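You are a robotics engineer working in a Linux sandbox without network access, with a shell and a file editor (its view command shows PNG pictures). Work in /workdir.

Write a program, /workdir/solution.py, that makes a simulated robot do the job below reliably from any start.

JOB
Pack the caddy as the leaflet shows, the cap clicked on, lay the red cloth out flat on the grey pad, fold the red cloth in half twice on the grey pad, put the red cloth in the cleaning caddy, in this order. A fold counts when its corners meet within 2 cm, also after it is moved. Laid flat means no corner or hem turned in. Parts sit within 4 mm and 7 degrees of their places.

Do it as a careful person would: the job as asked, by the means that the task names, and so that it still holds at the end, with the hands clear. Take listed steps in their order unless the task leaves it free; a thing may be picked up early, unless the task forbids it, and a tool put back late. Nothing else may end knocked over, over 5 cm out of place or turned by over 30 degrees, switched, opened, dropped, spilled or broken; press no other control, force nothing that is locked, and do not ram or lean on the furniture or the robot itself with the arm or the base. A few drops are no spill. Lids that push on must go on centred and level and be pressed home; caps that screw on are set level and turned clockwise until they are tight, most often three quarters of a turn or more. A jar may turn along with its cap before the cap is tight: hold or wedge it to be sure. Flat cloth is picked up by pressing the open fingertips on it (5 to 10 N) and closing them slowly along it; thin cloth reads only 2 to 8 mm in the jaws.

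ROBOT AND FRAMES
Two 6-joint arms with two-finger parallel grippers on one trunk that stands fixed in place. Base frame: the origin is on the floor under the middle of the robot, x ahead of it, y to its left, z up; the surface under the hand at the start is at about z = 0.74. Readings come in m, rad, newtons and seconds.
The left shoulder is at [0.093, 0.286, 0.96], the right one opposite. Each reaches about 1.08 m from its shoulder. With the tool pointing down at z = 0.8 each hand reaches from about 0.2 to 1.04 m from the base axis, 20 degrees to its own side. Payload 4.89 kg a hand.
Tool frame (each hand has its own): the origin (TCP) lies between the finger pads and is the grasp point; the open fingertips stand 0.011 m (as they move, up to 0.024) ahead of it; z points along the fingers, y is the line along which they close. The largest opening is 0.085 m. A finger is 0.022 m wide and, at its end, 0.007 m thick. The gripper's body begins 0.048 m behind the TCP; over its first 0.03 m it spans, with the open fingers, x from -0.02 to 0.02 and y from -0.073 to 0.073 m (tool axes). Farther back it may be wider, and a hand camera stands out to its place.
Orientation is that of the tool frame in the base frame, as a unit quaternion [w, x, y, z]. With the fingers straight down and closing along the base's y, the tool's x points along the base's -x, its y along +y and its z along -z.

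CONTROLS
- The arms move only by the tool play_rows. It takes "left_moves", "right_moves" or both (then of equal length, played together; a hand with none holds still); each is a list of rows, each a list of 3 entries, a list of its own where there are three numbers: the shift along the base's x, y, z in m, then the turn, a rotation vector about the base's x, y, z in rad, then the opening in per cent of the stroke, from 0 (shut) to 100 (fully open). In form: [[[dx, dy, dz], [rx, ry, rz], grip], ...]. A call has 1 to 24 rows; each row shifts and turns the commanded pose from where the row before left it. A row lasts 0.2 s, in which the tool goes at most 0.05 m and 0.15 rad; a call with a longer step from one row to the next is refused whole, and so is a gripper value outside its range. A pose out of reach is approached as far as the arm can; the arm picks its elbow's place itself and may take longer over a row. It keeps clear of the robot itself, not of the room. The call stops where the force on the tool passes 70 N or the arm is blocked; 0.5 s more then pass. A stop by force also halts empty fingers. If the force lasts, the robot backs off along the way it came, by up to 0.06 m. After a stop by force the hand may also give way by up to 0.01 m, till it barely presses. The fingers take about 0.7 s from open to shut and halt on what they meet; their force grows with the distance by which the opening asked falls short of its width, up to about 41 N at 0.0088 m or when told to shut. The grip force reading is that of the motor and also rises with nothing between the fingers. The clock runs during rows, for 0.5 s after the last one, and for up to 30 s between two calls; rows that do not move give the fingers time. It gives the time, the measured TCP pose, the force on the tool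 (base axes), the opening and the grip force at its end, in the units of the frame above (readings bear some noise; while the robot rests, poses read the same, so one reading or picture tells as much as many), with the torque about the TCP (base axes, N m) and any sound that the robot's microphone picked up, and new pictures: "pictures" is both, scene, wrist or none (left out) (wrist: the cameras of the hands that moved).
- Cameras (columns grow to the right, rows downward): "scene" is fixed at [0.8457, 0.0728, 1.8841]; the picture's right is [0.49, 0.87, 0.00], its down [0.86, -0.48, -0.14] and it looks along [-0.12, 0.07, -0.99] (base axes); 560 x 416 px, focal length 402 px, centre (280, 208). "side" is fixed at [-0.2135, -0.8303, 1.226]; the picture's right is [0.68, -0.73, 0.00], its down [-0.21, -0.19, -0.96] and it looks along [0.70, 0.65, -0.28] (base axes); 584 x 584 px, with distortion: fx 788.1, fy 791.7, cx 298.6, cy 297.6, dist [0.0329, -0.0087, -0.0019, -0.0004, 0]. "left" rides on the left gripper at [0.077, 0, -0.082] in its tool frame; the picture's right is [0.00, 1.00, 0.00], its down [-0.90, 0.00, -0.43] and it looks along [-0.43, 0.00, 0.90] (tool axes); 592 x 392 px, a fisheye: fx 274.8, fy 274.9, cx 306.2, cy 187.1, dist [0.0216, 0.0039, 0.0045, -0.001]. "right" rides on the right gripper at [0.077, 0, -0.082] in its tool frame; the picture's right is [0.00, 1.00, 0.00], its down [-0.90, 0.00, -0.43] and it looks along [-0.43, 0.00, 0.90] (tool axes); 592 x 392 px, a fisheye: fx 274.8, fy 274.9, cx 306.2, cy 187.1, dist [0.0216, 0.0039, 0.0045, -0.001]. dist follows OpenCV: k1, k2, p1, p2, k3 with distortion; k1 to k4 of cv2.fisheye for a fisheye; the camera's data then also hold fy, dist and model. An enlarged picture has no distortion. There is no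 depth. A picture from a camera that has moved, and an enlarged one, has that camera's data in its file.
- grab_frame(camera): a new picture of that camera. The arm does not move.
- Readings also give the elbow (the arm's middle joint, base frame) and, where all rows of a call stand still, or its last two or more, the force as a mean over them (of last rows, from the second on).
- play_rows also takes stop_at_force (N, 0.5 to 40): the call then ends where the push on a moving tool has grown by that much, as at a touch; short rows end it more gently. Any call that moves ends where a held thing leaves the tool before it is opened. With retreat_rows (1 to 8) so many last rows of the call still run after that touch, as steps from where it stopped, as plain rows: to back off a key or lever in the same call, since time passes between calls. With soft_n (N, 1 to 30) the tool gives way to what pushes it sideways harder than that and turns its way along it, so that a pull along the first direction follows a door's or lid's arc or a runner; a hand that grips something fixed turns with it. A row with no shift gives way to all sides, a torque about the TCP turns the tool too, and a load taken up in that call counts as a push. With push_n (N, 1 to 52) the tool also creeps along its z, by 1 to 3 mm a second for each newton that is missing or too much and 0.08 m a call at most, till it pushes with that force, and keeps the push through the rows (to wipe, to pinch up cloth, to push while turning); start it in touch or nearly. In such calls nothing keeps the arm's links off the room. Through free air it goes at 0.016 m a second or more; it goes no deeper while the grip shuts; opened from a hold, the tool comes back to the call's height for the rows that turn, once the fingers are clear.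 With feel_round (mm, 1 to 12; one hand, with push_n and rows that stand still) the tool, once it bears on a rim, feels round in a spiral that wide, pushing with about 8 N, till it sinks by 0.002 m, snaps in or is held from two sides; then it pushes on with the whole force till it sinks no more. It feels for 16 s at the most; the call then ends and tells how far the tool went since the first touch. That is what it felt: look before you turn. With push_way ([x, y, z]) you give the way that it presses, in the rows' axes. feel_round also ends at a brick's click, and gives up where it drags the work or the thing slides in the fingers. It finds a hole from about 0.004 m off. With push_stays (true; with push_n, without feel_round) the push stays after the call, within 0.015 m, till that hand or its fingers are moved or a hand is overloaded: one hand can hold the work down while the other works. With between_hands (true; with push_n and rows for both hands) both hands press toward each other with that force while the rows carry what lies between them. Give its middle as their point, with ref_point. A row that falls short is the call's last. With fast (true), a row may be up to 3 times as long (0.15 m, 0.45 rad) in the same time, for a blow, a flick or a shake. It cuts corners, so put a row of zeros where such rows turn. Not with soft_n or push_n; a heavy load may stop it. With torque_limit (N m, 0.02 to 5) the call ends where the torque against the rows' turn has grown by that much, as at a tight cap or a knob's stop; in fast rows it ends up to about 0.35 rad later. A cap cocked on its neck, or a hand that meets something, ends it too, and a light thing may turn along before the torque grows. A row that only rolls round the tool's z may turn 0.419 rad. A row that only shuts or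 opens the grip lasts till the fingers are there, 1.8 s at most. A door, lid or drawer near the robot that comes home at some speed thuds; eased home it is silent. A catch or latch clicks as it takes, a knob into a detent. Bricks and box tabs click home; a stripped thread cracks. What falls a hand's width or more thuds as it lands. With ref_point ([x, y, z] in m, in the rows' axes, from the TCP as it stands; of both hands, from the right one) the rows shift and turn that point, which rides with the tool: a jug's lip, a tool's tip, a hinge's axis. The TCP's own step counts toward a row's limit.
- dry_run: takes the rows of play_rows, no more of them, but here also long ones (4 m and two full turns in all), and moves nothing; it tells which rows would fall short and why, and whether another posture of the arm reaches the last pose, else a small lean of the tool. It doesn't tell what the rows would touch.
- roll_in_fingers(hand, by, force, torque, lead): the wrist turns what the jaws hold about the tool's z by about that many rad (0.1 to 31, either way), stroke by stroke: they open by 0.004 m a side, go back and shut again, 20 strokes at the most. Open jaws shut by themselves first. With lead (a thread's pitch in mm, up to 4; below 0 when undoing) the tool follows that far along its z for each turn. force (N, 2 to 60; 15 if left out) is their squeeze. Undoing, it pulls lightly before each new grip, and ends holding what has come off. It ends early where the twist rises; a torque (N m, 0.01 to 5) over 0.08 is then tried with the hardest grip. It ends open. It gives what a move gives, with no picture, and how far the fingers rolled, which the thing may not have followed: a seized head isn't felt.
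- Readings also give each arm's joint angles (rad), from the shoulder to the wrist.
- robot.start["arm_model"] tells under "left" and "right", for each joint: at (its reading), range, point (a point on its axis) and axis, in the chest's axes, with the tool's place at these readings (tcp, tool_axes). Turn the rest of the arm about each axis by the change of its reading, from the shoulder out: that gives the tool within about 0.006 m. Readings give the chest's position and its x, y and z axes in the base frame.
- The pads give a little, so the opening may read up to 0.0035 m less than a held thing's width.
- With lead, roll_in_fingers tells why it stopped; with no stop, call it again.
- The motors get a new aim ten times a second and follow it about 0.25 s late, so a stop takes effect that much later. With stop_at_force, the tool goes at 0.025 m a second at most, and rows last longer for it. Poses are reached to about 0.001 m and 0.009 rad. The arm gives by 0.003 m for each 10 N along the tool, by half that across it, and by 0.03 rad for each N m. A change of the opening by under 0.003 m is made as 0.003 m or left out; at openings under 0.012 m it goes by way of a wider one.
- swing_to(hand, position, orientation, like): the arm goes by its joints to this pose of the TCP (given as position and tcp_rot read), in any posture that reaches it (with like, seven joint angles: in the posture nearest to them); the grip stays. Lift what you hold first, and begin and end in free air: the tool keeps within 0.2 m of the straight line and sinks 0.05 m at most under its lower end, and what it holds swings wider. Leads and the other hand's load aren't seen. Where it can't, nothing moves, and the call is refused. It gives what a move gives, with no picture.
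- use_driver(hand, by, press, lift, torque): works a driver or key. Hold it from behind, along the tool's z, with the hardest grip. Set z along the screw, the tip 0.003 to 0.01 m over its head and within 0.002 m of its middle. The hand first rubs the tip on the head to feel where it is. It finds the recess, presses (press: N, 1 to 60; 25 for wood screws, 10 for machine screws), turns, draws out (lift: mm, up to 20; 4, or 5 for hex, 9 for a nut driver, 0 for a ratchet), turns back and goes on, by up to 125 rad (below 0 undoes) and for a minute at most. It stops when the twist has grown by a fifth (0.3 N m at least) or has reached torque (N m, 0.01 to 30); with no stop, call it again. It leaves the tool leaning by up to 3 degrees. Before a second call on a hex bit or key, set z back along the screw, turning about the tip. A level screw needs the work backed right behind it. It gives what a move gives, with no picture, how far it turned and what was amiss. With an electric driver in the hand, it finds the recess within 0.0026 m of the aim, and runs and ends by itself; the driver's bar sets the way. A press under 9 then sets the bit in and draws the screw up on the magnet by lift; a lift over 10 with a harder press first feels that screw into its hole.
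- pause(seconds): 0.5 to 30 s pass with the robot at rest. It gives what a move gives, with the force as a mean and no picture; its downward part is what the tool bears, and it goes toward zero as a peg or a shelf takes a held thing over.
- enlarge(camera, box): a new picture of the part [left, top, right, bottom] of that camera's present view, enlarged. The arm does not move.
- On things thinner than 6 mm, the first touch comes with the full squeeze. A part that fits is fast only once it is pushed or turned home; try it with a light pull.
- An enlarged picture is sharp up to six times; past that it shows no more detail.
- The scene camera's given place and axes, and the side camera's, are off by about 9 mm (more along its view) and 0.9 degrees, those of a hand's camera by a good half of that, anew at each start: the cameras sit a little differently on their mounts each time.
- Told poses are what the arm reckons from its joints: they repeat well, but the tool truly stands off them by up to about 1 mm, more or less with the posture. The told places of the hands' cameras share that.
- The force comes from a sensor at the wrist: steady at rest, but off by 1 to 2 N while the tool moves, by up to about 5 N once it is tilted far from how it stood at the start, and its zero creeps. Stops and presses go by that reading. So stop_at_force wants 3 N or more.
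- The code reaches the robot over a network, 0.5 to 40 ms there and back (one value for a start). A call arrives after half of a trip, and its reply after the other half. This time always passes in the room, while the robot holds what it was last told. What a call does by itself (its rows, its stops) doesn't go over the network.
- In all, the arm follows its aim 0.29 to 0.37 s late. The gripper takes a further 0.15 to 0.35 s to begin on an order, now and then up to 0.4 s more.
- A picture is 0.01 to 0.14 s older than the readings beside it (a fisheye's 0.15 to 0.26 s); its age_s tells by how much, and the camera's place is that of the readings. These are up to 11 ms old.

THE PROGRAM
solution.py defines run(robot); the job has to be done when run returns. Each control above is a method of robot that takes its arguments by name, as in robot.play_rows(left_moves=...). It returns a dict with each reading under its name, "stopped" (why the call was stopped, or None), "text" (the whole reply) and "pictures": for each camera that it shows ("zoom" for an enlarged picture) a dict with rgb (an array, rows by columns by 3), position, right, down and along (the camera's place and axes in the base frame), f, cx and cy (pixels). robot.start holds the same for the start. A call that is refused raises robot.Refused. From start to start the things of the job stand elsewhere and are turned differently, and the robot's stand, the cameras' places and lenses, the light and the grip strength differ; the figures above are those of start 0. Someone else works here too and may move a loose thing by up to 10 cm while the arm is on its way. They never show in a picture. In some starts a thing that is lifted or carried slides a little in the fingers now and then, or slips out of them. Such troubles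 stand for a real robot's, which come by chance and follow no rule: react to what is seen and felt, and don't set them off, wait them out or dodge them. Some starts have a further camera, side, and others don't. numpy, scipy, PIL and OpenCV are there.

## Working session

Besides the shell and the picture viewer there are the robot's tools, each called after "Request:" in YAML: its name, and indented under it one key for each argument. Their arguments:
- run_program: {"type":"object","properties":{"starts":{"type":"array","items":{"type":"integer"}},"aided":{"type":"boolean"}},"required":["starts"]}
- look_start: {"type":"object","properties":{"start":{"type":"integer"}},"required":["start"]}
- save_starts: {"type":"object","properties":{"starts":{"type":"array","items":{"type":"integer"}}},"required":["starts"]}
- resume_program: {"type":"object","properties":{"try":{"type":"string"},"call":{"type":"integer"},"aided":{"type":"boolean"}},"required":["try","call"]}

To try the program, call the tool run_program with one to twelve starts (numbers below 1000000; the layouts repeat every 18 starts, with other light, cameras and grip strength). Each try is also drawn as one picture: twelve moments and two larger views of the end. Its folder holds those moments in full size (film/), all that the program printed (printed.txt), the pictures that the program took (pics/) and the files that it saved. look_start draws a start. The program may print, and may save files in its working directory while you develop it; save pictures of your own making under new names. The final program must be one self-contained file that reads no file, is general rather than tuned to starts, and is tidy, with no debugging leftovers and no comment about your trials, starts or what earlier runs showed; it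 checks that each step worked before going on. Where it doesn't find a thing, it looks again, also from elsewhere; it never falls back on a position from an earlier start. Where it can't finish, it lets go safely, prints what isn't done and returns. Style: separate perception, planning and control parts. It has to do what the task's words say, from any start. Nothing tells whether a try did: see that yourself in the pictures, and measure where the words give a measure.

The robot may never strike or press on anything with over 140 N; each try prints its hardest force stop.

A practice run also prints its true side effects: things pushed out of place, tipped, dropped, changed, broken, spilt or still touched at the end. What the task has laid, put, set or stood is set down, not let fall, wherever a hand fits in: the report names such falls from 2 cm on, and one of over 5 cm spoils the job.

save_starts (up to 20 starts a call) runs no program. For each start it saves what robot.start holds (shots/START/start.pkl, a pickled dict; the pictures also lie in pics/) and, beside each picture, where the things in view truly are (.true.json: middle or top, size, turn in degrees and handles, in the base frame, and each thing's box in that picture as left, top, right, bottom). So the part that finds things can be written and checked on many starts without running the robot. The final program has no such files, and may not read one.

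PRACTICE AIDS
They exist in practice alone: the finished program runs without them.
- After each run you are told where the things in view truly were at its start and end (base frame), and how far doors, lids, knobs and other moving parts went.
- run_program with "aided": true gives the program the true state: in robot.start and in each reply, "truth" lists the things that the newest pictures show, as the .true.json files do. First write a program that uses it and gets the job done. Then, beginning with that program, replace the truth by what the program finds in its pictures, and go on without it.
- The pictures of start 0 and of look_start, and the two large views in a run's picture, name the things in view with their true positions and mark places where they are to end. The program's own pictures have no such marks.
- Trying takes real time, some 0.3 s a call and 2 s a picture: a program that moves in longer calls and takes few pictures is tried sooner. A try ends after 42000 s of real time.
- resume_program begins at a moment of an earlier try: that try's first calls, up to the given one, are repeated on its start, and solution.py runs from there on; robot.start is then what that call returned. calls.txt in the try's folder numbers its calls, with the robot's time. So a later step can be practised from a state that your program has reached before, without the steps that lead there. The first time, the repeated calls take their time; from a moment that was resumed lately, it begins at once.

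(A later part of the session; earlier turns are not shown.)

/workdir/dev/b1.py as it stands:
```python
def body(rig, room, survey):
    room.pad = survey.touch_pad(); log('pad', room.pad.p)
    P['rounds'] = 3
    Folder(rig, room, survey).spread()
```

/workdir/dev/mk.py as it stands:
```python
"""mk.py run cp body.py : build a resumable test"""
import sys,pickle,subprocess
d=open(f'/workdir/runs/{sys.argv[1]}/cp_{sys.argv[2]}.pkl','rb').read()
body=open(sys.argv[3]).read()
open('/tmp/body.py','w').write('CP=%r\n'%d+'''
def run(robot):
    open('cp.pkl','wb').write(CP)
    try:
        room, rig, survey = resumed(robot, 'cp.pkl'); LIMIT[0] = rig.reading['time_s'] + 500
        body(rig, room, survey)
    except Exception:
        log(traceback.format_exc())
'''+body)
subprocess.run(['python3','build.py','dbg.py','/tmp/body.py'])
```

```bash
cd /workdir/dev; wc -l src/*.py dbg.py b1.py mk.py build.py; cat src/00_head.py src/10_geom.py src/20_camera.py
```

```text
    26 src/00_head.py
   110 src/10_geom.py
   181 src/20_camera.py
   137 src/25_edges.py
   180 src/30_fixtures.py
   256 src/35_parts.py
    94 src/40_cloth.py
   125 src/50_kin.py
   121 src/55_room.py
   146 src/57_grasps.py
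   149 src/60_holds.py
   137 src/70_ctl.py
   225 src/72_survey.py
   194 src/75_pack.py
   105 src/80_fold.py
    94 dbg.py
     4 b1.py
    14 mk.py
    11 build.py
  2309 total
"""Pack the cleaning caddy, then spread, fold and stow the red cloth."""

import copy
import functools
import heapq
import itertools
import math

import cv2
import numpy as np
from scipy import ndimage
from scipy.spatial import ConvexHull
from scipy.spatial.distance import cdist
from scipy.spatial.transform import Rotation

HANDS = ("left", "right")
STROKE = 0.085
UP = np.array([0.0, 0.0, 1.0])


class Trouble(Exception):
    """A step cannot go on as planned."""


class Stopped(Trouble):
    """The robot ended a motion early."""
# ======================================================================================
# Geometry
# ======================================================================================

def unit(v):
    v = np.asarray(v, float)
    return v / max(np.linalg.norm(v), 1e-12)


def turn(vector):
    """Rotation matrix of a rotation vector."""
    return cv2.Rodrigues(np.asarray(vector, float))[0]


def turn_between(a, b):
    """Rotation vector, in base axes, that takes orientation a to orientation b."""
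    return Rotation.from_matrix(b @ a.T).as_rotvec()


def wrap(angle, period=2 * math.pi):
    return (angle + period / 2) % period - period / 2


def heading(angle):
    return np.array([math.cos(angle), math.sin(angle), 0.0])


def bearing(v):
    return math.atan2(v[1], v[0])


def at_height(point, z):
    return np.array([point[0], point[1], z], float)


def tool_axes(yaw=0.0, lean=0.0):
    """Fingers down and closing across the heading yaw, leaning toward it by lean."""
    return turn(UP * yaw) @ turn([0.0, -lean, 0.0]) @ np.diag([-1.0, 1.0, -1.0])


class Pose:
    """A position p and an orientation R."""

    def __init__(self, p, R=None):
        self.p = np.array(p, float)
        self.R = np.eye(3) if R is None else np.array(R, float)

    def __matmul__(self, other):
        return Pose(self.p + self.R @ other.p, self.R @ other.R)

    def inverse(self):
        return Pose(-self.R.T @ self.p, self.R.T)

    def apply(self, points):
        return np.asarray(points, float) @ self.R.T + self.p

    def shifted(self, shift):
        return Pose(self.p + shift, self.R)

    def raised(self, height):
        return self.shifted(UP * height)

    def nudged(self, change):
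        """Shifted by change[:3] and turned by change[3:], both in the parent's axes."""
        return Pose(self.p + change[:3], turn(change[3:6]) @ self.R)

    def toward(self, other, part):
        return Pose(self.p + part * (other.p - self.p),
                    turn(part * turn_between(self.R, other.R)) @ self.R)


class Box:
    """An obstacle; a round one is a cylinder about its own z."""

    def __init__(self, pose, size, is_round=False):
        self.pose, self.half, self.round = pose, np.array(size, float) / 2, is_round


class Boxes:
    """Several boxes, stacked so that many points are tested at once."""

    def __init__(self, boxes):
        self.p = np.reshape([b.pose.p for b in boxes], (-1, 3))
        self.R = np.reshape([b.pose.R for b in boxes], (-1, 3, 3))
        self.half = np.reshape([b.half for b in boxes], (-1, 3))
        self.round = np.array([b.round for b in boxes], bool)

    def local(self, points):
        return (np.reshape(points, (1, -1, 3)) - self.p[:, None]) @ self.R

    def distances(self, points):
        """From each point to the nearest box; below zero inside."""
        local = np.abs(self.local(points))
        local[self.round, :, 0] = np.linalg.norm(local[self.round, :, :2], axis=-1)
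        local[self.round, :, 1] = 0.0
        beyond = local - self.half[:, None]
        return (np.linalg.norm(np.maximum(beyond, 0), axis=-1)
                + np.minimum(beyond.max(-1), 0)).min(0, initial=1.0)

    def gap(self, balls):
        return float((self.distances(balls[:, :3]) - balls[:, 3]).min())

    def hide(self, eye, points):
        """Which of the points lie inside a box, or behind one as seen from the eye."""
        start = self.local(eye)
        way = self.local(points) - start
        way[np.abs(way) < 1e-9] = 1e-9
        a, b = ((side * self.half[:, None] - start) / way for side in (1, -1))
        enters, leaves = np.minimum(a, b).max(-1), np.maximum(a, b).min(-1)
        return ((enters < np.minimum(leaves, 1.0)) & (leaves > 0)).any(0)
# ======================================================================================
# Perception: cameras and colours
# ======================================================================================

TABLE_COLOUR = np.array([0.775, 1.0, 0.865], np.float32)


def colour_gains(rgb):
    """Channel gains that take a camera's colour cast out, judged by the green table."""
    pixels = cv2.blur(rgb, (5, 5)).reshape(-1, 3).astype(float) + 1
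    green = pixels[(pixels[:, 1] > 1.13 * pixels[:, 0]) & (pixels[:, 1] > 1.04 * pixels[:, 2])
                   & (pixels[:, 1] > 25)]
    if len(green) < 500:
        return np.ones(3, np.float32)
    return (TABLE_COLOUR / np.median(green / green[:, 1:2], axis=0)).astype(np.float32)


class Lens:
    """Maps between pixels and rays in the camera's own axes."""

    def __init__(self, picture):
        self.f = np.array([picture["f"], picture.get("fy", picture["f"])], float)
        self.centre = np.array([picture["cx"], picture["cy"]], float) - 0.5
        self.fisheye = picture.get("model") == "fisheye"
        self.dist = np.asarray(picture.get("dist", np.zeros(5)), float)
        self.size = np.array(picture["rgb"].shape[1::-1])

    def pixels(self, local):
        x, y, z = local[..., 0], local[..., 1], local[..., 2]
        k = self.dist
        if self.fisheye:
            r = np.maximum(np.hypot(x, y), 1e-9)
            a = np.arctan2(r, z)
            s = a * a
            scale = a * (1 + s * (k[0] + s * (k[1] + s * (k[2] + s * k[3])))) / r
            u, v = x * scale, y * scale
        else:
            z = np.maximum(z, 1e-4)
            u, v = x / z, y / z
            if k.any():
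                s = np.minimum(u * u + v * v, 1.0)
                radial = 1 + s * (k[0] + s * (k[1] + s * k[4]))
                u, v = (u * radial + 2 * k[2] * u * v + k[3] * (s + 2 * u * u),
                        v * radial + 2 * k[3] * u * v + k[2] * (s + 2 * v * v))
        return np.stack([u, v], -1) * self.f + self.centre

    def rays(self, pixels):
        pixels = np.asarray(pixels, float)
        flat = np.ascontiguousarray(pixels.reshape(-1, 1, 2))
        K = np.array([[self.f[0], 0, self.centre[0]], [0, self.f[1], self.centre[1]], [0, 0, 1]])
        undistort = cv2.fisheye.undistortPoints if self.fisheye else cv2.undistortPoints
        rays = np.column_stack([undistort(flat, K, self.dist)[:, 0], np.ones(len(flat))])
        rays /= np.linalg.norm(rays, axis=1, keepdims=True)
        return rays.reshape(pixels.shape[:-1] + (3,))


def told_pose(picture):
    axes = np.column_stack([picture["right"], picture["down"], picture["along"]])
    return Pose(picture["position"], Rotation.from_matrix(axes).as_matrix())


class Camera:
    """What is known of one camera: its lens, its colour cast and how it sits on its mount."""

    def __init__(self, name, picture, tool=None):
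        self.name = name
        self.lens = Lens(picture)
        self.gains = colour_gains(picture["rgb"])
        self.mount = told_pose(picture) if tool is None else tool.inverse() @ told_pose(picture)
        self.correction = Pose(np.zeros(3))


class View:
    """One picture, with the balls of the arms that may hide things in it."""

    def __init__(self, camera, picture, blockers=None):
        self.camera = camera
        self.lens = Lens(picture)
        self.told = told_pose(picture)
        self.rgb = picture["rgb"].astype(np.float32) * camera.gains
        self.blockers = np.zeros((0, 4)) if blockers is None else blockers
        self.screens = Boxes([])
        self.colours = Colours(cv2.GaussianBlur(self.rgb, (0, 0), 1.0))

    def behind(self, boxes):
        """The same view, in which what these boxes cover counts as hidden."""
        view = copy.copy(self)
        view.screens = Boxes(boxes)
        return view

    @property
    def pose(self):
        return self.told @ self.camera.correction

    def project(self, points):
        pose = self.pose
        return self.lens.pixels((np.asarray(points, float) - pose.p) @ pose.R)

    def rays(self, pixels):
        return self.lens.rays(pixels) @ self.pose.R.T

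    def on_level(self, pixels, z):
        """Where the pixels' rays meet the level plane at height z."""
        rays, eye = self.rays(pixels), self.pose.p
        return eye + rays * ((z - eye[2]) / np.minimum(rays[..., 2], -1e-3))[..., None]

    def pixel_size(self, point):
        return np.linalg.norm(point - self.pose.p) / self.lens.f[0]

    def frames(self, points, margin=2.0):
        px = self.project(points)
        inside = ((px > margin) & (px < self.lens.size - 1 - margin)).all(-1)
        if self.lens.fisheye:
            inside &= np.linalg.norm(px - self.lens.centre, axis=-1) < 1.03 * self.lens.f[0]
        return inside

    def shows(self, points, margin=2.0):
        """Which of the points lie in the picture and are not hidden."""
        points = np.asarray(points, float)
        eye = self.pose.p
        reach = np.linalg.norm(points - eye, axis=1)
        balls = self.blockers[:, :3] - eye
        along = (points - eye) / reach[:, None] @ balls.T
        hit = (((balls ** 2).sum(1) - along ** 2 < self.blockers[:, 3] ** 2)
               & (along > 0) & (along < reach[:, None]))
        return self.frames(points, margin) & ~hit.any(1) & ~self.screens.hide(eye, points)

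    def sample(self, pixels, image=None):
        """The picture's values at a two-dimensional array of pixels."""
        pixels = np.asarray(pixels, np.float32)
        return cv2.remap(self.rgb if image is None else image, pixels[..., 0], pixels[..., 1],
                         cv2.INTER_LINEAR)


class Colours:
    """Masks of the colours that occur, by hue alone where that tells them apart."""

    def __init__(self, rgb):
        logs = np.log(rgb + 2.0)
        red, blue = logs[..., 0] - logs[..., 1], logs[..., 2] - logs[..., 1]
        self.level = rgb.mean(-1)
        self.redness = red
        self.green = (red < -0.15) & (red > -0.5) & (blue < -0.05) & (blue > -0.3)
        self.blue = (blue > 0.12) & (red < -0.35)
        self.yellow = (blue < -0.85) & (red > 0.0)
        self.wood = (red > 0.06) & (red < 0.5) & (blue < -0.22) & (blue > -0.85)
        self.red = (red > 0.6) & (blue > -0.3)
        self.pink = (red > 0.17) & (blue > -0.2)
        self.grey = (np.abs(red + 0.01) < 0.13) & (blue > -0.11) & (blue < 0.25)
        ground = np.median(self.level[self.green]) if self.green.sum() > 50 else self.level.mean()
        self.white = self.grey & (self.level > 1.05 * ground)
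        self.dark = self.grey & ~self.white


class Plan:
    """A square grid on a level plane, onto which pictures are laid as seen from above."""

    def __init__(self, centre, size, step):
        counts = np.round(np.broadcast_to(size, 2) / step).astype(int)
        self.step, self.z = step, centre[2]
        self.origin = np.array(centre[:2]) - (counts - 1) * step / 2
        self.cells = np.stack(np.meshgrid(np.arange(counts[0]), np.arange(counts[1])), -1)
        self.points = self.point(self.cells)

    def point(self, cells):
        flat = self.origin + np.asarray(cells, float) * self.step
        return np.concatenate([flat, np.full(flat.shape[:-1] + (1,), self.z)], -1)

    def cell(self, points):
        return (np.asarray(points)[..., :2] - self.origin) / self.step

    def picture(self, view):
        blur = 0.4 * self.step / view.pixel_size(self.points.mean((0, 1)))
        image = cv2.GaussianBlur(view.rgb, (0, 0), blur) if blur > 0.4 else view.rgb
        return view.sample(view.project(self.points), image)

    def seen(self, view):
        """Mask of the cells that the view shows."""
        coarse = self.points[::6, ::6]
        shown = view.shows(coarse.reshape(-1, 3)).reshape(coarse.shape[:2])
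        return np.repeat(np.repeat(shown, 6, 0), 6, 1)[:self.points.shape[0], :self.points.shape[1]]
```

```bash
cd /workdir/dev; cat src/40_cloth.py src/60_holds.py src/80_fold.py
```

```text
# ======================================================================================
# Perception: the cloth
# ======================================================================================

CLOTH_SIDE = 0.296


def disc(radius):
    return cv2.getStructuringElement(cv2.MORPH_ELLIPSE, (2 * radius + 1,) * 2)


class Corner:
    """A corner of the cloth's outline; likeness tells (0 to 1) how like a hemmed corner it looks."""

    def __init__(self, point, sides, likeness=0.0):
        self.p, self.sides, self.likeness = point, sides, likeness
        self.out = -unit(sides[0] + sides[1])


class Sheet:
    """The cloth as one view shows it, laid onto a level plane."""

    STEP = 0.001

    def __init__(self, view, centre, size):
        self.plan = Plan(centre, size, self.STEP)
        self.rgb = cv2.GaussianBlur(self.plan.picture(view), (0, 0), 0.8)
        self.colours = Colours(self.rgb)
        self.seen = self.plan.seen(view)
        self.mask = self.segment()
        self.area = self.mask.sum() * self.STEP ** 2
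        self.outline, self.corners = np.zeros((0, 3)), []
        if self.area:
            contour = cv2.findContours(self.mask, cv2.RETR_EXTERNAL, cv2.CHAIN_APPROX_NONE)[0][0]
            self.outline = self.evenly(self.plan.point(contour[:, 0]))
            self.corners = self.find_corners()

    def segment(self):
        """The checks that are red or pink, and the white ones among and beside them."""
        colours = self.colours
        pink = cv2.morphologyEx((colours.pink & self.seen).astype(np.uint8), cv2.MORPH_OPEN, disc(1))
        labels, count = ndimage.label(cv2.morphologyEx(pink, cv2.MORPH_CLOSE, disc(10)))
        sizes = np.bincount(labels.ravel(), minlength=2)[1:]
        if sizes.max() * self.STEP ** 2 < 0.001:
            return np.zeros_like(pink)
        core = ndimage.binary_fill_holes(labels == 1 + sizes.argmax()).astype(np.uint8)
        weight = (core & pink).astype(np.float32)
        red = self.rgb[..., 0]
        usual = cv2.blur(red * weight, (61, 61)) / (cv2.blur(weight, (61, 61)) + 1e-6)
        white = ((red > 0.72 * usual) & (colours.redness > -0.1) & ~colours.wood & ~colours.yellow
                 & (cv2.dilate(core, disc(22)) > 0) & self.seen)
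        mask = cv2.morphologyEx((white | (weight > 0)).astype(np.uint8), cv2.MORPH_OPEN, disc(1))
        mask = cv2.morphologyEx(mask | cv2.erode(core, disc(5)), cv2.MORPH_CLOSE, disc(2))
        labels, _ = ndimage.label(mask)
        return ndimage.binary_fill_holes(
            labels == 1 + np.bincount(labels.ravel())[1:].argmax()).astype(np.uint8)

    def evenly(self, points):
        """A closed line, smoothed, counterclockwise and with a point for each millimetre."""
        points = ndimage.gaussian_filter1d(points, 1.2, axis=0, mode="wrap")
        if np.cross(points - points.mean(0), np.roll(points, -1, 0) - points)[:, 2].sum() < 0:
            points = points[::-1]
        points = np.vstack([points, points[:1]])
        run = np.append(0.0, np.cumsum(np.linalg.norm(np.diff(points, axis=0), axis=1)))
        return np.column_stack([np.interp(np.arange(0, run[-1], self.STEP), run, c) for c in points.T])

    def find_corners(self):
        line = self.outline
        ahead, behind = np.roll(line, -16, 0) - line, line - np.roll(line, 16, 0)
        bend = np.arctan2(np.cross(behind, ahead)[:, 2], (behind * ahead).sum(1))
        peaks = np.flatnonzero((bend == ndimage.maximum_filter1d(bend, 21, mode="wrap")) & (bend > 0.6))
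        return [self.corner_at(index) for index in peaks]

    def corner_at(self, index):
        """The corner at this point of the outline, judged by its angle, its edges and the checks."""
        tip, sides, ragged = self.outline[index], [], 0.0
        for way in (1, -1):
            edge = self.outline[(index + way * np.arange(4, 30)) % len(self.outline)]
            _, spread, axes = np.linalg.svd(edge - edge.mean(0), full_matrices=False)
            sides.append(axes[0] * np.sign(axes[0] @ (edge[-1] - edge[0])))
            ragged = max(ragged, spread[1] / math.sqrt(len(edge)))
        corner = Corner(tip, sides)
        skew = math.acos(np.clip(sides[0] @ sides[1], -1, 1)) - math.pi / 2
        corner.likeness = math.exp(-(skew / 0.45) ** 2 - (ragged / 0.002) ** 2) * self.squareness(corner)
        corner.debug = (skew, ragged, self.squareness(corner))  #D
        return corner

    def squareness(self, corner):
        """0 to 1: how well the checks inside a corner run along both of its edges."""
        steps = np.arange(0.003, 0.036, 0.0015)
        points = (corner.p + steps[:, None, None] * corner.sides[0] + steps[None, :, None] * corner.sides[1])
        cells = self.plan.cell(points).astype(np.float32)
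        patch = np.log(cv2.remap(self.rgb[..., 1], cells[..., 0], cells[..., 1], cv2.INTER_LINEAR) + 2)
        return float(2 * math.sqrt(patch.mean(0).var() * patch.mean(1).var()) / (patch.var() + 1e-9))
# ======================================================================================
# Planning: pinches of the cloth, and the ways along which it is carried
# ======================================================================================

SIDES = {"left": 1.0, "right": -1.0}
PINCH_HOVER = 0.05


class Hold:
    """Where a hand's fingertips are, the hand's yaw, and its tilt as a rotation vector."""

    def __init__(self, point, yaw, tilt=(0.0, 0.0, 0.0)):
        self.p, self.yaw, self.tilt = np.array(point, float), yaw, np.array(tilt, float)

    def shifted(self, shift):
        return Hold(self.p + shift, self.yaw, self.tilt)

    def toward(self, other, part):
        return Hold(self.p + part * (other.p - self.p), self.yaw + part * (other.yaw - self.yaw),
                    self.tilt + part * (other.tilt - self.tilt))

    def pose(self, tilt=0.0):
        R = turn(self.tilt + tilt) @ tool_axes(self.yaw)
        return Pose(self.p - finger_reach(0.0) * R[:, 2] + 0.009 * abs(R[2, 0]) * UP, R)


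class Pinch:
    """How the open fingers are set on a corner: their middle this far inside it, closing along it."""

    def __init__(self, corner, inset, gap):
        self.corner, self.inset, self.gap = corner, inset, gap
        self.p = corner.p - inset * corner.out


class ClothPlanner:
    """Finds postures in which the hands hold the cloth, clear of the room and of each other."""

    def __init__(self, arms, room):
        self.arms, self.room = arms, room
        self.boxes = Boxes(room.boxes(cloth=False))

    def options(self, hand, point, yaw, gap):
        """(cost, hold, balls) for each lean about the closing line that the hand can take here."""
        arm, options = self.arms[hand], []
        for lean in np.arange(-0.72, 0.73, 0.08):
            hold = Hold(point, yaw, -lean * heading(yaw + math.pi / 2))
            pose = hold.pose()
            if arm.reaches(pose, 0.012) and arm.reaches(pose.raised(PINCH_HOVER), 0.006):
                balls = arm.balls(pose, gap)
                free = self.boxes.gap(balls)
                if free > 0.004:
                    options.append((3 * lean ** 2 + 40 * max(0.015 - free, 0.0), hold, balls))
        return sorted(options, key=lambda option: option[0])

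    @staticmethod
    def together(options):
        """The cheapest of the hands' options that leave room for each other: its cost and holds."""
        for choice in sorted(itertools.product(*options.values()), key=lambda c: sum(o[0] for o in c)):
            if len(choice) == 1 or ball_gap(choice[0][2], choice[1][2]) > 0.014:
                return sum(o[0] for o in choice), {h: o[1] for h, o in zip(options, choice)}
        return np.inf, None

    def moves(self, pinches, ends, swings):
        """Ways to pinch, turn the hands by the swings and let go at the ends; the cheapest first."""
        ways = []
        for skew in (0.0, 0.3, 0.6):
            yaws = {h: [bearing(pinch.corner.out) + side + askew for side in (math.pi / 2, -math.pi / 2)
                        for askew in {skew, -skew, 0.0}] for h, pinch in pinches.items()}
            first, last = {}, {}
            for hand, pinch in pinches.items():
                arm = self.arms[hand]
                yaws[hand] = [y for y in yaws[hand] if abs(
                    arm.roll(Hold(pinch.p, y).pose()) - swings[hand]
                    + wrap(arm.outward(ends[hand]) - arm.outward(pinch.p))) < arm.roll_limit - 0.3]
                for yaw in yaws[hand]:
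                    first[hand, yaw] = self.options(hand, pinch.p, yaw, pinch.gap)
                    last[hand, yaw] = self.options(hand, ends[hand], yaw + swings[hand], pinch.gap)
            for choice in itertools.product(*yaws.values()):
                (a, start), (b, end) = (self.together({h: table[h, y] for h, y in zip(yaws, choice)})
                                        for table in (first, last))
                if start and end:
                    askew = sum(abs(math.sin(y - bearing(pinches[h].corner.out) + math.pi / 2))
                                for h, y in zip(yaws, choice))
                    ways.append((a + b + 2 * askew, start, end))
            if ways:
                break
        return sorted(ways, key=lambda way: way[0])

    def poses(self, holds):
        """Poses for these holds, leaning as little more as reach and room demand."""
        middle = np.mean([hold.p for hold in holds.values()], axis=0)
        for apart in np.arange(0.0, 0.7, 0.06):
            poses = {}
            for hand, hold in holds.items():
                arm = self.arms[hand]
                aside = apart * np.cross(UP, unit(at_height(hold.p - middle, 0.0)))
                outward = np.cross(heading(arm.outward(hold.p)), UP)
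                leaning = (hold.pose(aside + lean * outward) for lean in np.arange(0.0, 1.2, 0.03))
                poses[hand] = next((pose for pose in leaning if arm.reaches(pose, 0.005)), None)
                if poses[hand] is None:
                    raise Trouble("the %s hand does not reach where the cloth has to go" % hand)
            balls = [self.arms[h].balls(pose, 0.0) for h, pose in poses.items()]
            if min(map(self.boxes.gap, balls)) < 0.002:
                break
            if len(balls) == 1 or ball_gap(*balls) > 0.012:
                return poses
        raise Trouble("the hands have no room to carry the cloth")

    def path(self, course, count):
        """For each hand, poses along a course, which gives the hands' holds from 0 to 1."""
        steps = [self.poses(course(t)) for t in np.arange(1, count + 1) / count]
        return {hand: [step[hand] for step in steps] for hand in steps[0]}


def wheeling(start, end, rise=lambda t: t):
    """The course on which two hands go from start to end as if joined by a rod."""
    (a, b), (c, d) = ([holds[h].p for h in HANDS] for holds in (start, end))
    swing = wrap(bearing(c - d) - bearing(a - b))
    spans = np.linalg.norm((a - b)[:2]), np.linalg.norm((c - d)[:2])

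    def course(t):
        half = (spans[0] + t * (spans[1] - spans[0])) / 2 * heading(bearing(a - b) + t * swing)
        middle = (a + b + t * (c + d - a - b)) / 2
        holds = {h: start[h].toward(end[h], t) for h in HANDS}
        for hand, hold in holds.items():
            hold.p = at_height(middle + SIDES[hand] * half, start[hand].toward(end[hand], rise(t)).p[2])
        return holds
    return course


def arching(start, end, height):
    """The course on which the hands go over from start to end in an arch."""
    return lambda t: {h: start[h].toward(end[h], t).shifted(UP * height * math.sin(math.pi * t))
                      for h in start}


def spreading_pairs(sheet):
    """Pairs of corners by which to lift the cloth, with their promise, the best first."""
    pairs = []
    for a, b in itertools.combinations(sheet.corners, 2):
        span, way = np.linalg.norm(b.p - a.p), unit(b.p - a.p)
        if span < 0.13:
            continue
        along = [math.exp(-(math.acos(min(1.0, max(side @ w for side in c.sides))) / 0.25) ** 2)
                 for c, w in ((a, way), (b, -way))]
        hem = math.exp(-(min(span - 0.285, 0) / 0.06) ** 2 - (max(span - 0.3, 0) / 0.015) ** 2)
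        pairs.append((a.likeness * (1 + 1.5 * hem * along[0]) + b.likeness * (1 + 1.5 * hem * along[1])
                      + 3 * min(span, 0.3) - 10 * max(span - 0.32, 0), a, b))
    return sorted(pairs, key=lambda pair: -pair[0])
# ======================================================================================
# Control: spreading, folding and stowing the cloth
# ======================================================================================

TIP_IN_JAWS = 0.016
P = dict(inset=0.007, gap=0.03, press=7.0, close=1, sweep=0.03, drag=0.05, open=0.016)  #D


class Folder:
    """Handles the cloth."""

    def __init__(self, rig, room, survey):
        self.rig, self.room, self.survey = rig, room, survey
        self.planner = None

    def inspect(self):
        sheet = self.survey.cloth()
        self.planner = ClothPlanner(self.rig.arms, self.room)
        return sheet

    def follow(self, course, count, gap=None, **options):
        path = self.planner.path(course, count)
        return self.rig.move(path, None if gap is None else dict.fromkeys(path, gap), **options)

    def pinch(self, pinches, holds):
        """Presses the open fingertips on the cloth and shuts them."""
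        rig = self.rig
        for hand in sorted(holds, key=lambda h: -holds[h].p[0]):
            rig.travel(hand, holds[hand].pose().raised(PINCH_HOVER), pinches[hand].gap)
        rig.move({h: hold.pose().raised(0.004) for h, hold in holds.items()}, step=0.005, stop_at_force=5.0)
        rig.grip({h: pinch.gap for h, pinch in pinches.items()}, rows=4, push_n=P["press"])
        rig.grip(dict.fromkeys(holds, 0.0), rows=P["close"])
        rig.move({h: hold.pose().raised(0.025) for h, hold in holds.items()}, step=0.012)
        pinched(rig, pinches, holds)  #D
        return {h: hold.shifted(0.025 * UP) for h, hold in holds.items()}

    def let_go(self, holds, outs):
        """Opens the fingers, and strokes each corner flat on the way out."""
        self.rig.grip(dict.fromkeys(holds, P["open"]))
        past = {h: hold.shifted(P["sweep"] * outs[h]) for h, hold in holds.items()}
        self.follow(arching(holds, past, 0.0), 4)
        self.follow(arching(past, {h: hold.shifted(0.06 * UP) for h, hold in past.items()}, 0.0), 2)

    def spread_by(self, corners):
        """Lifts the cloth by two corners, draws it taut and lays it over the pad."""
        rig, pad = self.rig, self.room.pad
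        outs = {h: pad.R @ unit([1.0, side, 0.0]) for h, side in SIDES.items()}

        def places(x, span, height):
            shift = max(span / 2 - 0.14, 0.0) + 0.004
            return {h: pad.apply([x, shift + side * span / 2, height]) for h, side in SIDES.items()}

        far = CLOTH_SIDE / 2 - 0.7 * TIP_IN_JAWS - 0.008
        ways = []
        for order in (corners, corners[::-1]):
            pinches = {h: Pinch(c, P["inset"], P["gap"]) for h, c in zip(HANDS, order)}
            wheel = wrap(bearing(pad.R[:, 1]) - bearing(order[0].p - order[1].p))
            if abs(wheel) < 2.0:
                swings = {}
                for hand, pinch in pinches.items():
                    twist = wrap(bearing(outs[hand]) - bearing(pinch.corner.out) - wheel)
                    flipped = not -0.35 * math.pi < twist * SIDES[hand] < 0.65 * math.pi
                    swings[hand] = wheel + (wrap(twist + math.pi) if flipped else twist)
                ways += [(cost + 0.2 * abs(wheel), pinches, start, end) for cost, start, end
                         in self.planner.moves(pinches, places(far, 0.275, 0.003), swings)]
        span = np.linalg.norm(corners[0].p - corners[1].p) - 2 * TIP_IN_JAWS

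        def hanging(span):
            return {h: Hold(point, end[h].yaw)
                    for h, point in places(far - 0.285 - P["drag"], span, 0.33).items()}

        for _, pinches, start, end in sorted(ways, key=lambda way: way[0]):
            try:
                self.planner.path(wheeling(start, hanging(span), math.sqrt), 20)
                break
            except Trouble:
                continue
        else:
            return False
        lifted = self.pinch(pinches, start)
        span = min(span, 0.26)
        self.follow(wheeling(lifted, hanging(span), math.sqrt), 20)
        rig.rest()
        self.follow(wheeling(hanging(span), hanging(0.43)), int((0.43 - span) / 0.005), stop_at_force=3.0)
        tips = [rig.pose(h).apply([0.0, 0.0, finger_reach(0.0)]) for h in HANDS]
        span = np.linalg.norm(tips[0] - tips[1]) - 0.002
        hung(rig, span)  #D
        if span > 0.31:
            far -= 0.04
        end = {h: Hold(point, end[h].yaw, end[h].tilt) for h, point in places(far, span, 0.004).items()}
        self.follow(wheeling(hanging(span), end), 20)
        self.let_go(end, outs)
        return True

    def spread(self):
        for _ in range(P["rounds"]):
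            sheet = self.inspect()
            pairs = spreading_pairs(sheet)
            sheet_seen(self.rig, sheet, pairs[0][1:])  #D
            if sheet.area > 0.97 * CLOTH_SIDE ** 2:
                return
            for _, *corners in pairs[:6]:
                if self.spread_by(corners):
                    break
        sheet_seen(self.rig, self.inspect(), ())  #D
```

```bash
cd /workdir/dev; cat src/70_ctl.py dbg.py b1.py mk.py build.py
```

```text
# ======================================================================================
# Control: the robot's motions and senses
# ======================================================================================

ROW_SHIFT, ROW_TURN, ROWS_PER_CALL = 0.046, 0.144, 24
PARKING = {"left": Pose([0.45, 0.5, 1.05], tool_axes()), "right": Pose([0.45, -0.5, 1.05], tool_axes())}


def other_hand(hand):
    return HANDS[hand == HANDS[0]]


class Rig:
    """Keeps the newest readings, turns poses into rows and takes the pictures."""

    def __init__(self, robot, room):
        self.robot, self.room = robot, room
        self.reading = robot.start
        chest = np.array(robot.start["chest position"])
        self.arms = {h: ArmModel(robot.start["arm_model"][h], chest) for h in HANDS}
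        self.cameras = {name: Camera(name, robot.start["pictures"][name],
                                     self.pose(name) if name in HANDS else None)
                        for name in HANDS + ("scene",)}
        self.asked = {h: self.gap(h) for h in HANDS}
        self.loads = dict.fromkeys(HANDS)
        self.still = True

    def pose(self, hand):
        w, x, y, z = self.reading[hand + "_tcp_rot"]
        return Pose(self.reading[hand + "_position"], Rotation.from_quat([x, y, z, w]).as_matrix())

    def gap(self, hand):
        return self.reading[hand + "_finger_gap"]

    def force(self, hand):
        return np.array(self.reading[hand + "_wrist_force"])

    def squeeze(self, hand):
        return self.reading[hand + "_grip_force"]

    def heard(self, *sounds):
        return any(line.startswith("heard") and sound in line
                   for line in self.reading["text"].splitlines() for sound in sounds)

    def balls(self, hand):
        return self.arms[hand].balls(self.pose(hand), self.gap(hand))

    def play(self, paths, gaps=None, **options):
        """Plays one row for each pose of the hands' paths; tells whether a touch ended it."""
        count = len(next(iter(paths.values())))
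        gaps = {h: np.broadcast_to((gaps or {}).get(h, self.asked[h]), count) for h in paths}
        last = {h: self.pose(h) for h in paths}
        for hand, path in paths.items():
            if not all(self.arms[hand].reaches(pose, 0.001) for pose in path):
                raise Trouble("the %s hand cannot reach along its path" % hand)
        for first in range(0, count, ROWS_PER_CALL):
            moves = {}
            for hand, path in paths.items():
                rows = []
                for i in range(first, min(first + ROWS_PER_CALL, count)):
                    self.asked[hand] = float(np.clip(gaps[hand][i], 0.0, STROKE))
                    rows.append([(path[i].p - last[hand].p).tolist(),
                                 turn_between(last[hand].R, path[i].R).tolist(),
                                 100.0 * self.asked[hand] / STROKE])
                    last[hand] = path[i]
                moves[hand + "_moves"] = rows
            self.reading, self.still = self.robot.play_rows(**moves, **options), False
            played(self, paths, count, options)  #D
            reason = self.reading["stopped"]
            if reason and ("as much as was asked" in reason
                           or "feel_round" in options and "left the tool" not in reason):
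                return True
            if reason:
                raise Stopped(reason)
        return False

    def move(self, goals, gaps=None, step=ROW_SHIFT, **options):
        """Moves the hands together along straight lines through their lists of poses."""
        goals = {h: [self.pose(h)] + (g if isinstance(g, list) else [g]) for h, g in goals.items()}
        paths = {h: [] for h in goals}
        for leg in range(1, len(next(iter(goals.values())))):
            count = 1
            for poses in goals.values():
                a, b = poses[leg - 1], poses[leg]
                count = max(count, math.ceil(np.linalg.norm(b.p - a.p) / step),
                            math.ceil(np.linalg.norm(turn_between(a.R, b.R)) / ROW_TURN))
            for hand, poses in goals.items():
                paths[hand] += [poses[leg - 1].toward(poses[leg], (i + 1) / count)
                                for i in range(count)]
        return self.play(paths, gaps, **options)

    def grip(self, gaps, rows=1, **options):
        """Takes the fingers to these openings, in so many rows."""
        return self.play({h: [self.pose(h)] * rows for h in gaps},
                         {h: np.linspace(self.asked[h], g, rows + 1)[1:] for h, g in gaps.items()},
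                         **options)

    def travel(self, hand, goal, gap=None):
        """Takes the hand, with what it holds, round the obstacles to the goal."""
        widest = max(self.gap(hand), gap or 0.0)
        route = plan_route(self.arms[hand], self.pose(hand), goal, widest, self.room,
                           self.balls(other_hand(hand)), self.loads[hand])
        self.move({hand: route}, None if gap is None else {hand: gap})

    def park(self, *hands):
        """Takes the hands out of each other's way and out of the scene camera's view."""
        for hand in sorted(hands or HANDS, key=lambda h: self.pose(h).p[0]):
            if np.linalg.norm(self.pose(hand).p - PARKING[hand].p) > 0.01:
                self.travel(hand, PARKING[hand])

    def rest(self, seconds=0.5):
        self.reading, self.still = self.robot.pause(seconds=seconds), True

    def view(self, camera, take, key):
        if not self.still:
            self.rest()
        balls = [self.balls(hand) for hand in HANDS if hand != camera]
        if camera in HANDS:
            tool, own = self.pose(camera), placed_balls(self.pose(camera), self.gap(camera))
            balls.append(own[tool.inverse().apply(own[:, :3])[:, 2] > -0.06])
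        blockers = np.vstack(balls) + [0.0, 0.0, 0.0, 0.002]
        reply = take()
        pictured(self, camera, reply)  #D
        return View(self.cameras[camera], reply["pictures"][key], blockers)

    def look(self, camera):
        return self.view(camera, lambda: self.robot.grab_frame(camera=camera), camera)

    def zoom(self, camera, point, size):
        """An enlarged view that is about this high (m) at the point."""
        own = self.cameras[camera]
        eye = (self.pose(camera) @ own.mount if camera in HANDS else own.mount) @ own.correction
        shape = np.array([1.0, 1.0]) if camera in HANDS else own.lens.size / own.lens.size[1]
        half = min(own.lens.f[0] * math.atan(size / 2 / np.linalg.norm(point - eye.p)), 190.0) * shape
        middle = np.clip(own.lens.pixels(eye.inverse().apply(point)), half, own.lens.size - half)
        box = [int(v) for v in np.concatenate([middle - half, middle + half])]
        return self.view(camera, lambda: self.robot.enlarge(camera=camera, box=box), "zoom")
import pickle, time, traceback
np.set_printoptions(precision=4, suppress=True, linewidth=170)
T0 = time.time(); TRUE = {}; NPIC = [0]; LASTPIC = [0]
def log(*a):
    with open('log.txt', 'a') as f: print(*a, file=f)
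def keep(name, obj): pickle.dump(obj, open(name + '.pkl', 'wb'))
def note(reply):
    for t in reply.get('truth', []) or []:
        TRUE[t['name'], 'centre' in t] = t
def truth(name, centre=True): return TRUE.get((name, centre))
def pictured(rig, cam, reply):
    note(reply); NPIC[0] += 1; LASTPIC[0] = next(iter(reply["pictures"].values()))
LIMIT = [700]
def played(rig, paths, count, options):
    r = rig.reading
    if r['time_s'] > LIMIT[0]: raise RuntimeError('time limit')
    extra = [l[:170] for l in r['text'].split('\n') if l.strip() and not l.startswith(('left_', 'right_', 'chest', 'time_s', 'left joints', 'right joints', 'stopped', 'truth'))]
    log('    t%.1f' % r['time_s'], count, {k: v for k, v in options.items() if k != 'push_way'} or '', *['%s %s gap %.1f gf %.0f F %s' % (h[0], rig.pose(h).p, 1000 * rig.gap(h), r[h + '_grip_force'], rig.force(h).round(1)) for h in paths], 'STOP ' + r['stopped'][:130] if r['stopped'] else '', extra or '')
def off(rig, part, pose):
    t = truth(part.name)
    if not t: return ''
    return 'err %s tilt %.1f/%s' % (((pose.p - t['centre']) * 1000).round(1), math.degrees(math.acos(min(1, abs(pose.R[2, 2])))), t.get('tilt'))
def caddy_off(rig, pose):
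    t = truth('cleaning caddy')
    if not t: return ''
    return 'err %s yaw %.1f/%s' % (((pose.raised(0.021).p - t['centre']) * 1000).round(1), math.degrees(bearing(pose.R[:, 0])), t.get('yaw'))
def told(s):
    r = s.room
    log('overview caddy', caddy_off(s.rig, r.caddy), 'heap', r.heap and (r.heap.pose.p, r.heap.half), *['\n    %s %s' % (p.name, off(s.rig, p, q)) for p, q in r.loose.items()])
def where(rig, hand, part, tag):
    ld = rig.loads[hand]
    log('  at', tag, 'seat off', ((rig.pose(hand) @ ld[1]).p - rig.room.seat(part).p) * 1000 if ld else (rig.pose(hand).p - rig.room.seat(part).p) * 1000, 'T', rig.reading[hand + '_ft_torque'])
def checkpoint(rig, name):
    r = rig.room
    keep('cp_' + name, dict(cams={n: (c.correction.p, c.correction.R, c.gains) for n, c in rig.cameras.items()}, pad=(r.pad.p, r.pad.R), outline=r.outline, **({'caddy': (r.caddy.p, r.caddy.R)} if r.caddy else {}), packed=[p.name for p in r.packed], t=rig.reading['time_s']))
    log('CHECKPOINT', name, 't', rig.reading['time_s'], 'pics', NPIC[0], 'real', round(time.time() - T0))
def resumed(robot, cp):
    """rig for a resumed run; cp is a checkpoint pickle"""
    d = pickle.load(open(cp, 'rb'))
    robot.start['pictures'] = {}
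    for n in HANDS + ('scene',):
        r = robot.grab_frame(camera=n); note(r); robot.start['pictures'][n] = r['pictures'][n]
    room = Room(); rig = Rig(robot, room); survey = Survey(rig, room)
    for n, (p, R, g) in d['cams'].items():
        rig.cameras[n].correction = Pose(p, R); rig.cameras[n].gains = g
    room.pad = Pose(*d['pad']); room.packed = {p for p in PARTS if p.name in d['packed']}
    scene = View(rig.cameras['scene'], robot.start['pictures']['scene'], np.vstack([rig.balls(h) for h in HANDS]))
    room.outline = d.get('outline', None)
    if room.outline is None: room.outline = spot_table(scene, room.table)
    room.leaflet = spot_leaflet(scene, room.pad); room.caddy = Pose(*d['caddy']) if 'caddy' in d else Caddy.spot(scene, room.table)
    for h in HANDS:
        if rig.gap(h) < 0.008: rig.asked[h] = 0.0
    return room, rig, survey
NSHEET = [0]
def true_corners(rig):
    t = truth('red cloth')
    return (np.array(t['own_corners']), t['lies_open']) if t and 'own_corners' in t else (np.zeros((0, 3)), 0)
def sheet_seen(rig, S, chosen, tag=''):
    tc, opened = true_corners(rig); NSHEET[0] += 1
    im = np.clip(S.rgb * 200 / np.percentile(S.rgb[S.mask > 0], 95), 0, 255).astype(np.uint8).copy()
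    cv2.polylines(im, [S.plan.cell(S.outline).round().astype(np.int32)], True, (255, 255, 0), 1)
    im = np.ascontiguousarray(im.transpose(1, 0, 2)[::-1, ::-1]); H, W = im.shape[:2]
    def px(p): c = S.plan.cell(p); return (int(W - 1 - c[1]), int(H - 1 - c[0]))
    for c in S.corners:
        if c.likeness > 0.15: cv2.putText(im, '%d' % (100 * c.likeness), px(c.p + 0.022 * c.out), 0, 0.55, (255, 255, 255), 2)
    for c in chosen: cv2.line(im, px(c.p), px(c.p + 0.025 * c.out), (0, 255, 255), 3)
    for p in tc: cv2.circle(im, px(p), 4, (0, 255, 0), 1)
    cv2.putText(im, '%s %.0f%% true %.0f t%.0f' % (tag, 100 * S.area / CLOTH_SIDE ** 2, 100 * opened if opened <= 1.5 else opened, rig.reading['time_s']), (5, 22), 0, 0.7, (255, 255, 0), 2)
    cv2.imwrite('sheet%02d.png' % NSHEET[0], im[..., ::-1])
    log('SHEET', NSHEET[0], tag, 'area %.3f' % (S.area / CLOTH_SIDE ** 2), 'true', opened, tc.round(3).tolist(), 'chosen', [(c.p.round(3).tolist(), round(c.likeness, 2)) for c in chosen], 'real', round(time.time() - T0))
def side_shot(rig, p, size=0.5):
    try:
        r = rig.robot.grab_frame(camera='side') if 'side' not in SIDE else None
        if r: SIDE['side'] = r['pictures']['side']
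        q = SIDE['side']; L = Lens(q); e = told_pose(q); u = L.pixels(e.inverse().apply(p)); h = L.f[0] * size / 2 / np.linalg.norm(p - e.p)
        u = np.clip(u, h, L.size - h); r = rig.robot.enlarge(camera='side', box=[int(v) for v in (*(u - h), *(u + h))]); note(r); return r
    except Exception as ex:
        r = rig.robot.grab_frame(camera='scene'); note(r); return r
SIDE = {}
def tips_vs_corners(rig, hands):
    tc, _ = true_corners(rig); out = []
    for h in hands:
        tip = rig.pose(h) @ Pose([0, 0, 0.024])
        if len(tc):
            k = np.linalg.norm(tc - tip.p, axis=1).argmin(); out.append('%s gap %.1f gf %.0f corner%d in tool %s' % (h[0], 1000 * rig.gap(h), rig.squeeze(h), k, (1000 * tip.inverse().apply(tc[k])).round(0)))
        else: out.append('%s gap %.1f gf %.0f' % (h[0], 1000 * rig.gap(h), rig.squeeze(h)))
    return out
def pinched(rig, pinches, holds):
    rig.rest(); note(rig.robot.grab_frame(camera='scene'))
    log('  PINCHED', *tips_vs_corners(rig, holds), 'lean', [round(float(np.linalg.norm(h.tilt)), 2) for h in holds.values()])
def hung(rig, span):
    r = side_shot(rig, (rig.pose('left').p + rig.pose('right').p) / 2 - 0.15 * UP, 0.55); NSHEET[0] += 1
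    cv2.imwrite('sheet%02d.png' % NSHEET[0], next(iter(r['pictures'].values()))['rgb'][..., ::-1])
    log('  HUNG span %.3f' % span, *tips_vs_corners(rig, HANDS), [rig.force(h).round(1) for h in HANDS])
def body(rig, room, survey):
    room.pad = survey.touch_pad(); log('pad', room.pad.p)
    P['rounds'] = 3
    Folder(rig, room, survey).spread()
"""mk.py run cp body.py : build a resumable test"""
import sys,pickle,subprocess
d=open(f'/workdir/runs/{sys.argv[1]}/cp_{sys.argv[2]}.pkl','rb').read()
body=open(sys.argv[3]).read()
open('/tmp/body.py','w').write('CP=%r\n'%d+'''
def run(robot):
    open('cp.pkl','wb').write(CP)
    try:
        room, rig, survey = resumed(robot, 'cp.pkl'); LIMIT[0] = rig.reading['time_s'] + 500
        body(rig, room, survey)
    except Exception:
        log(traceback.format_exc())
'''+body)
subprocess.run(['python3','build.py','dbg.py','/tmp/body.py'])
import glob,sys,os
D=os.path.dirname(os.path.abspath(__file__))
def source(): return "\n\n".join(open(f).read().rstrip()+"\n" for f in sorted(glob.glob(D+'/src/*.py')))
if __name__=='__main__':
    s=source()
    open(D+'/lib.py','w').write(s)
    for extra in sys.argv[1:]:
        s+="\n\n"+open(extra).read()
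    compile(s,'solution.py','exec')
    open(D+'/../solution.py','w').write(s)
    print(len(s.splitlines()),'lines')
```

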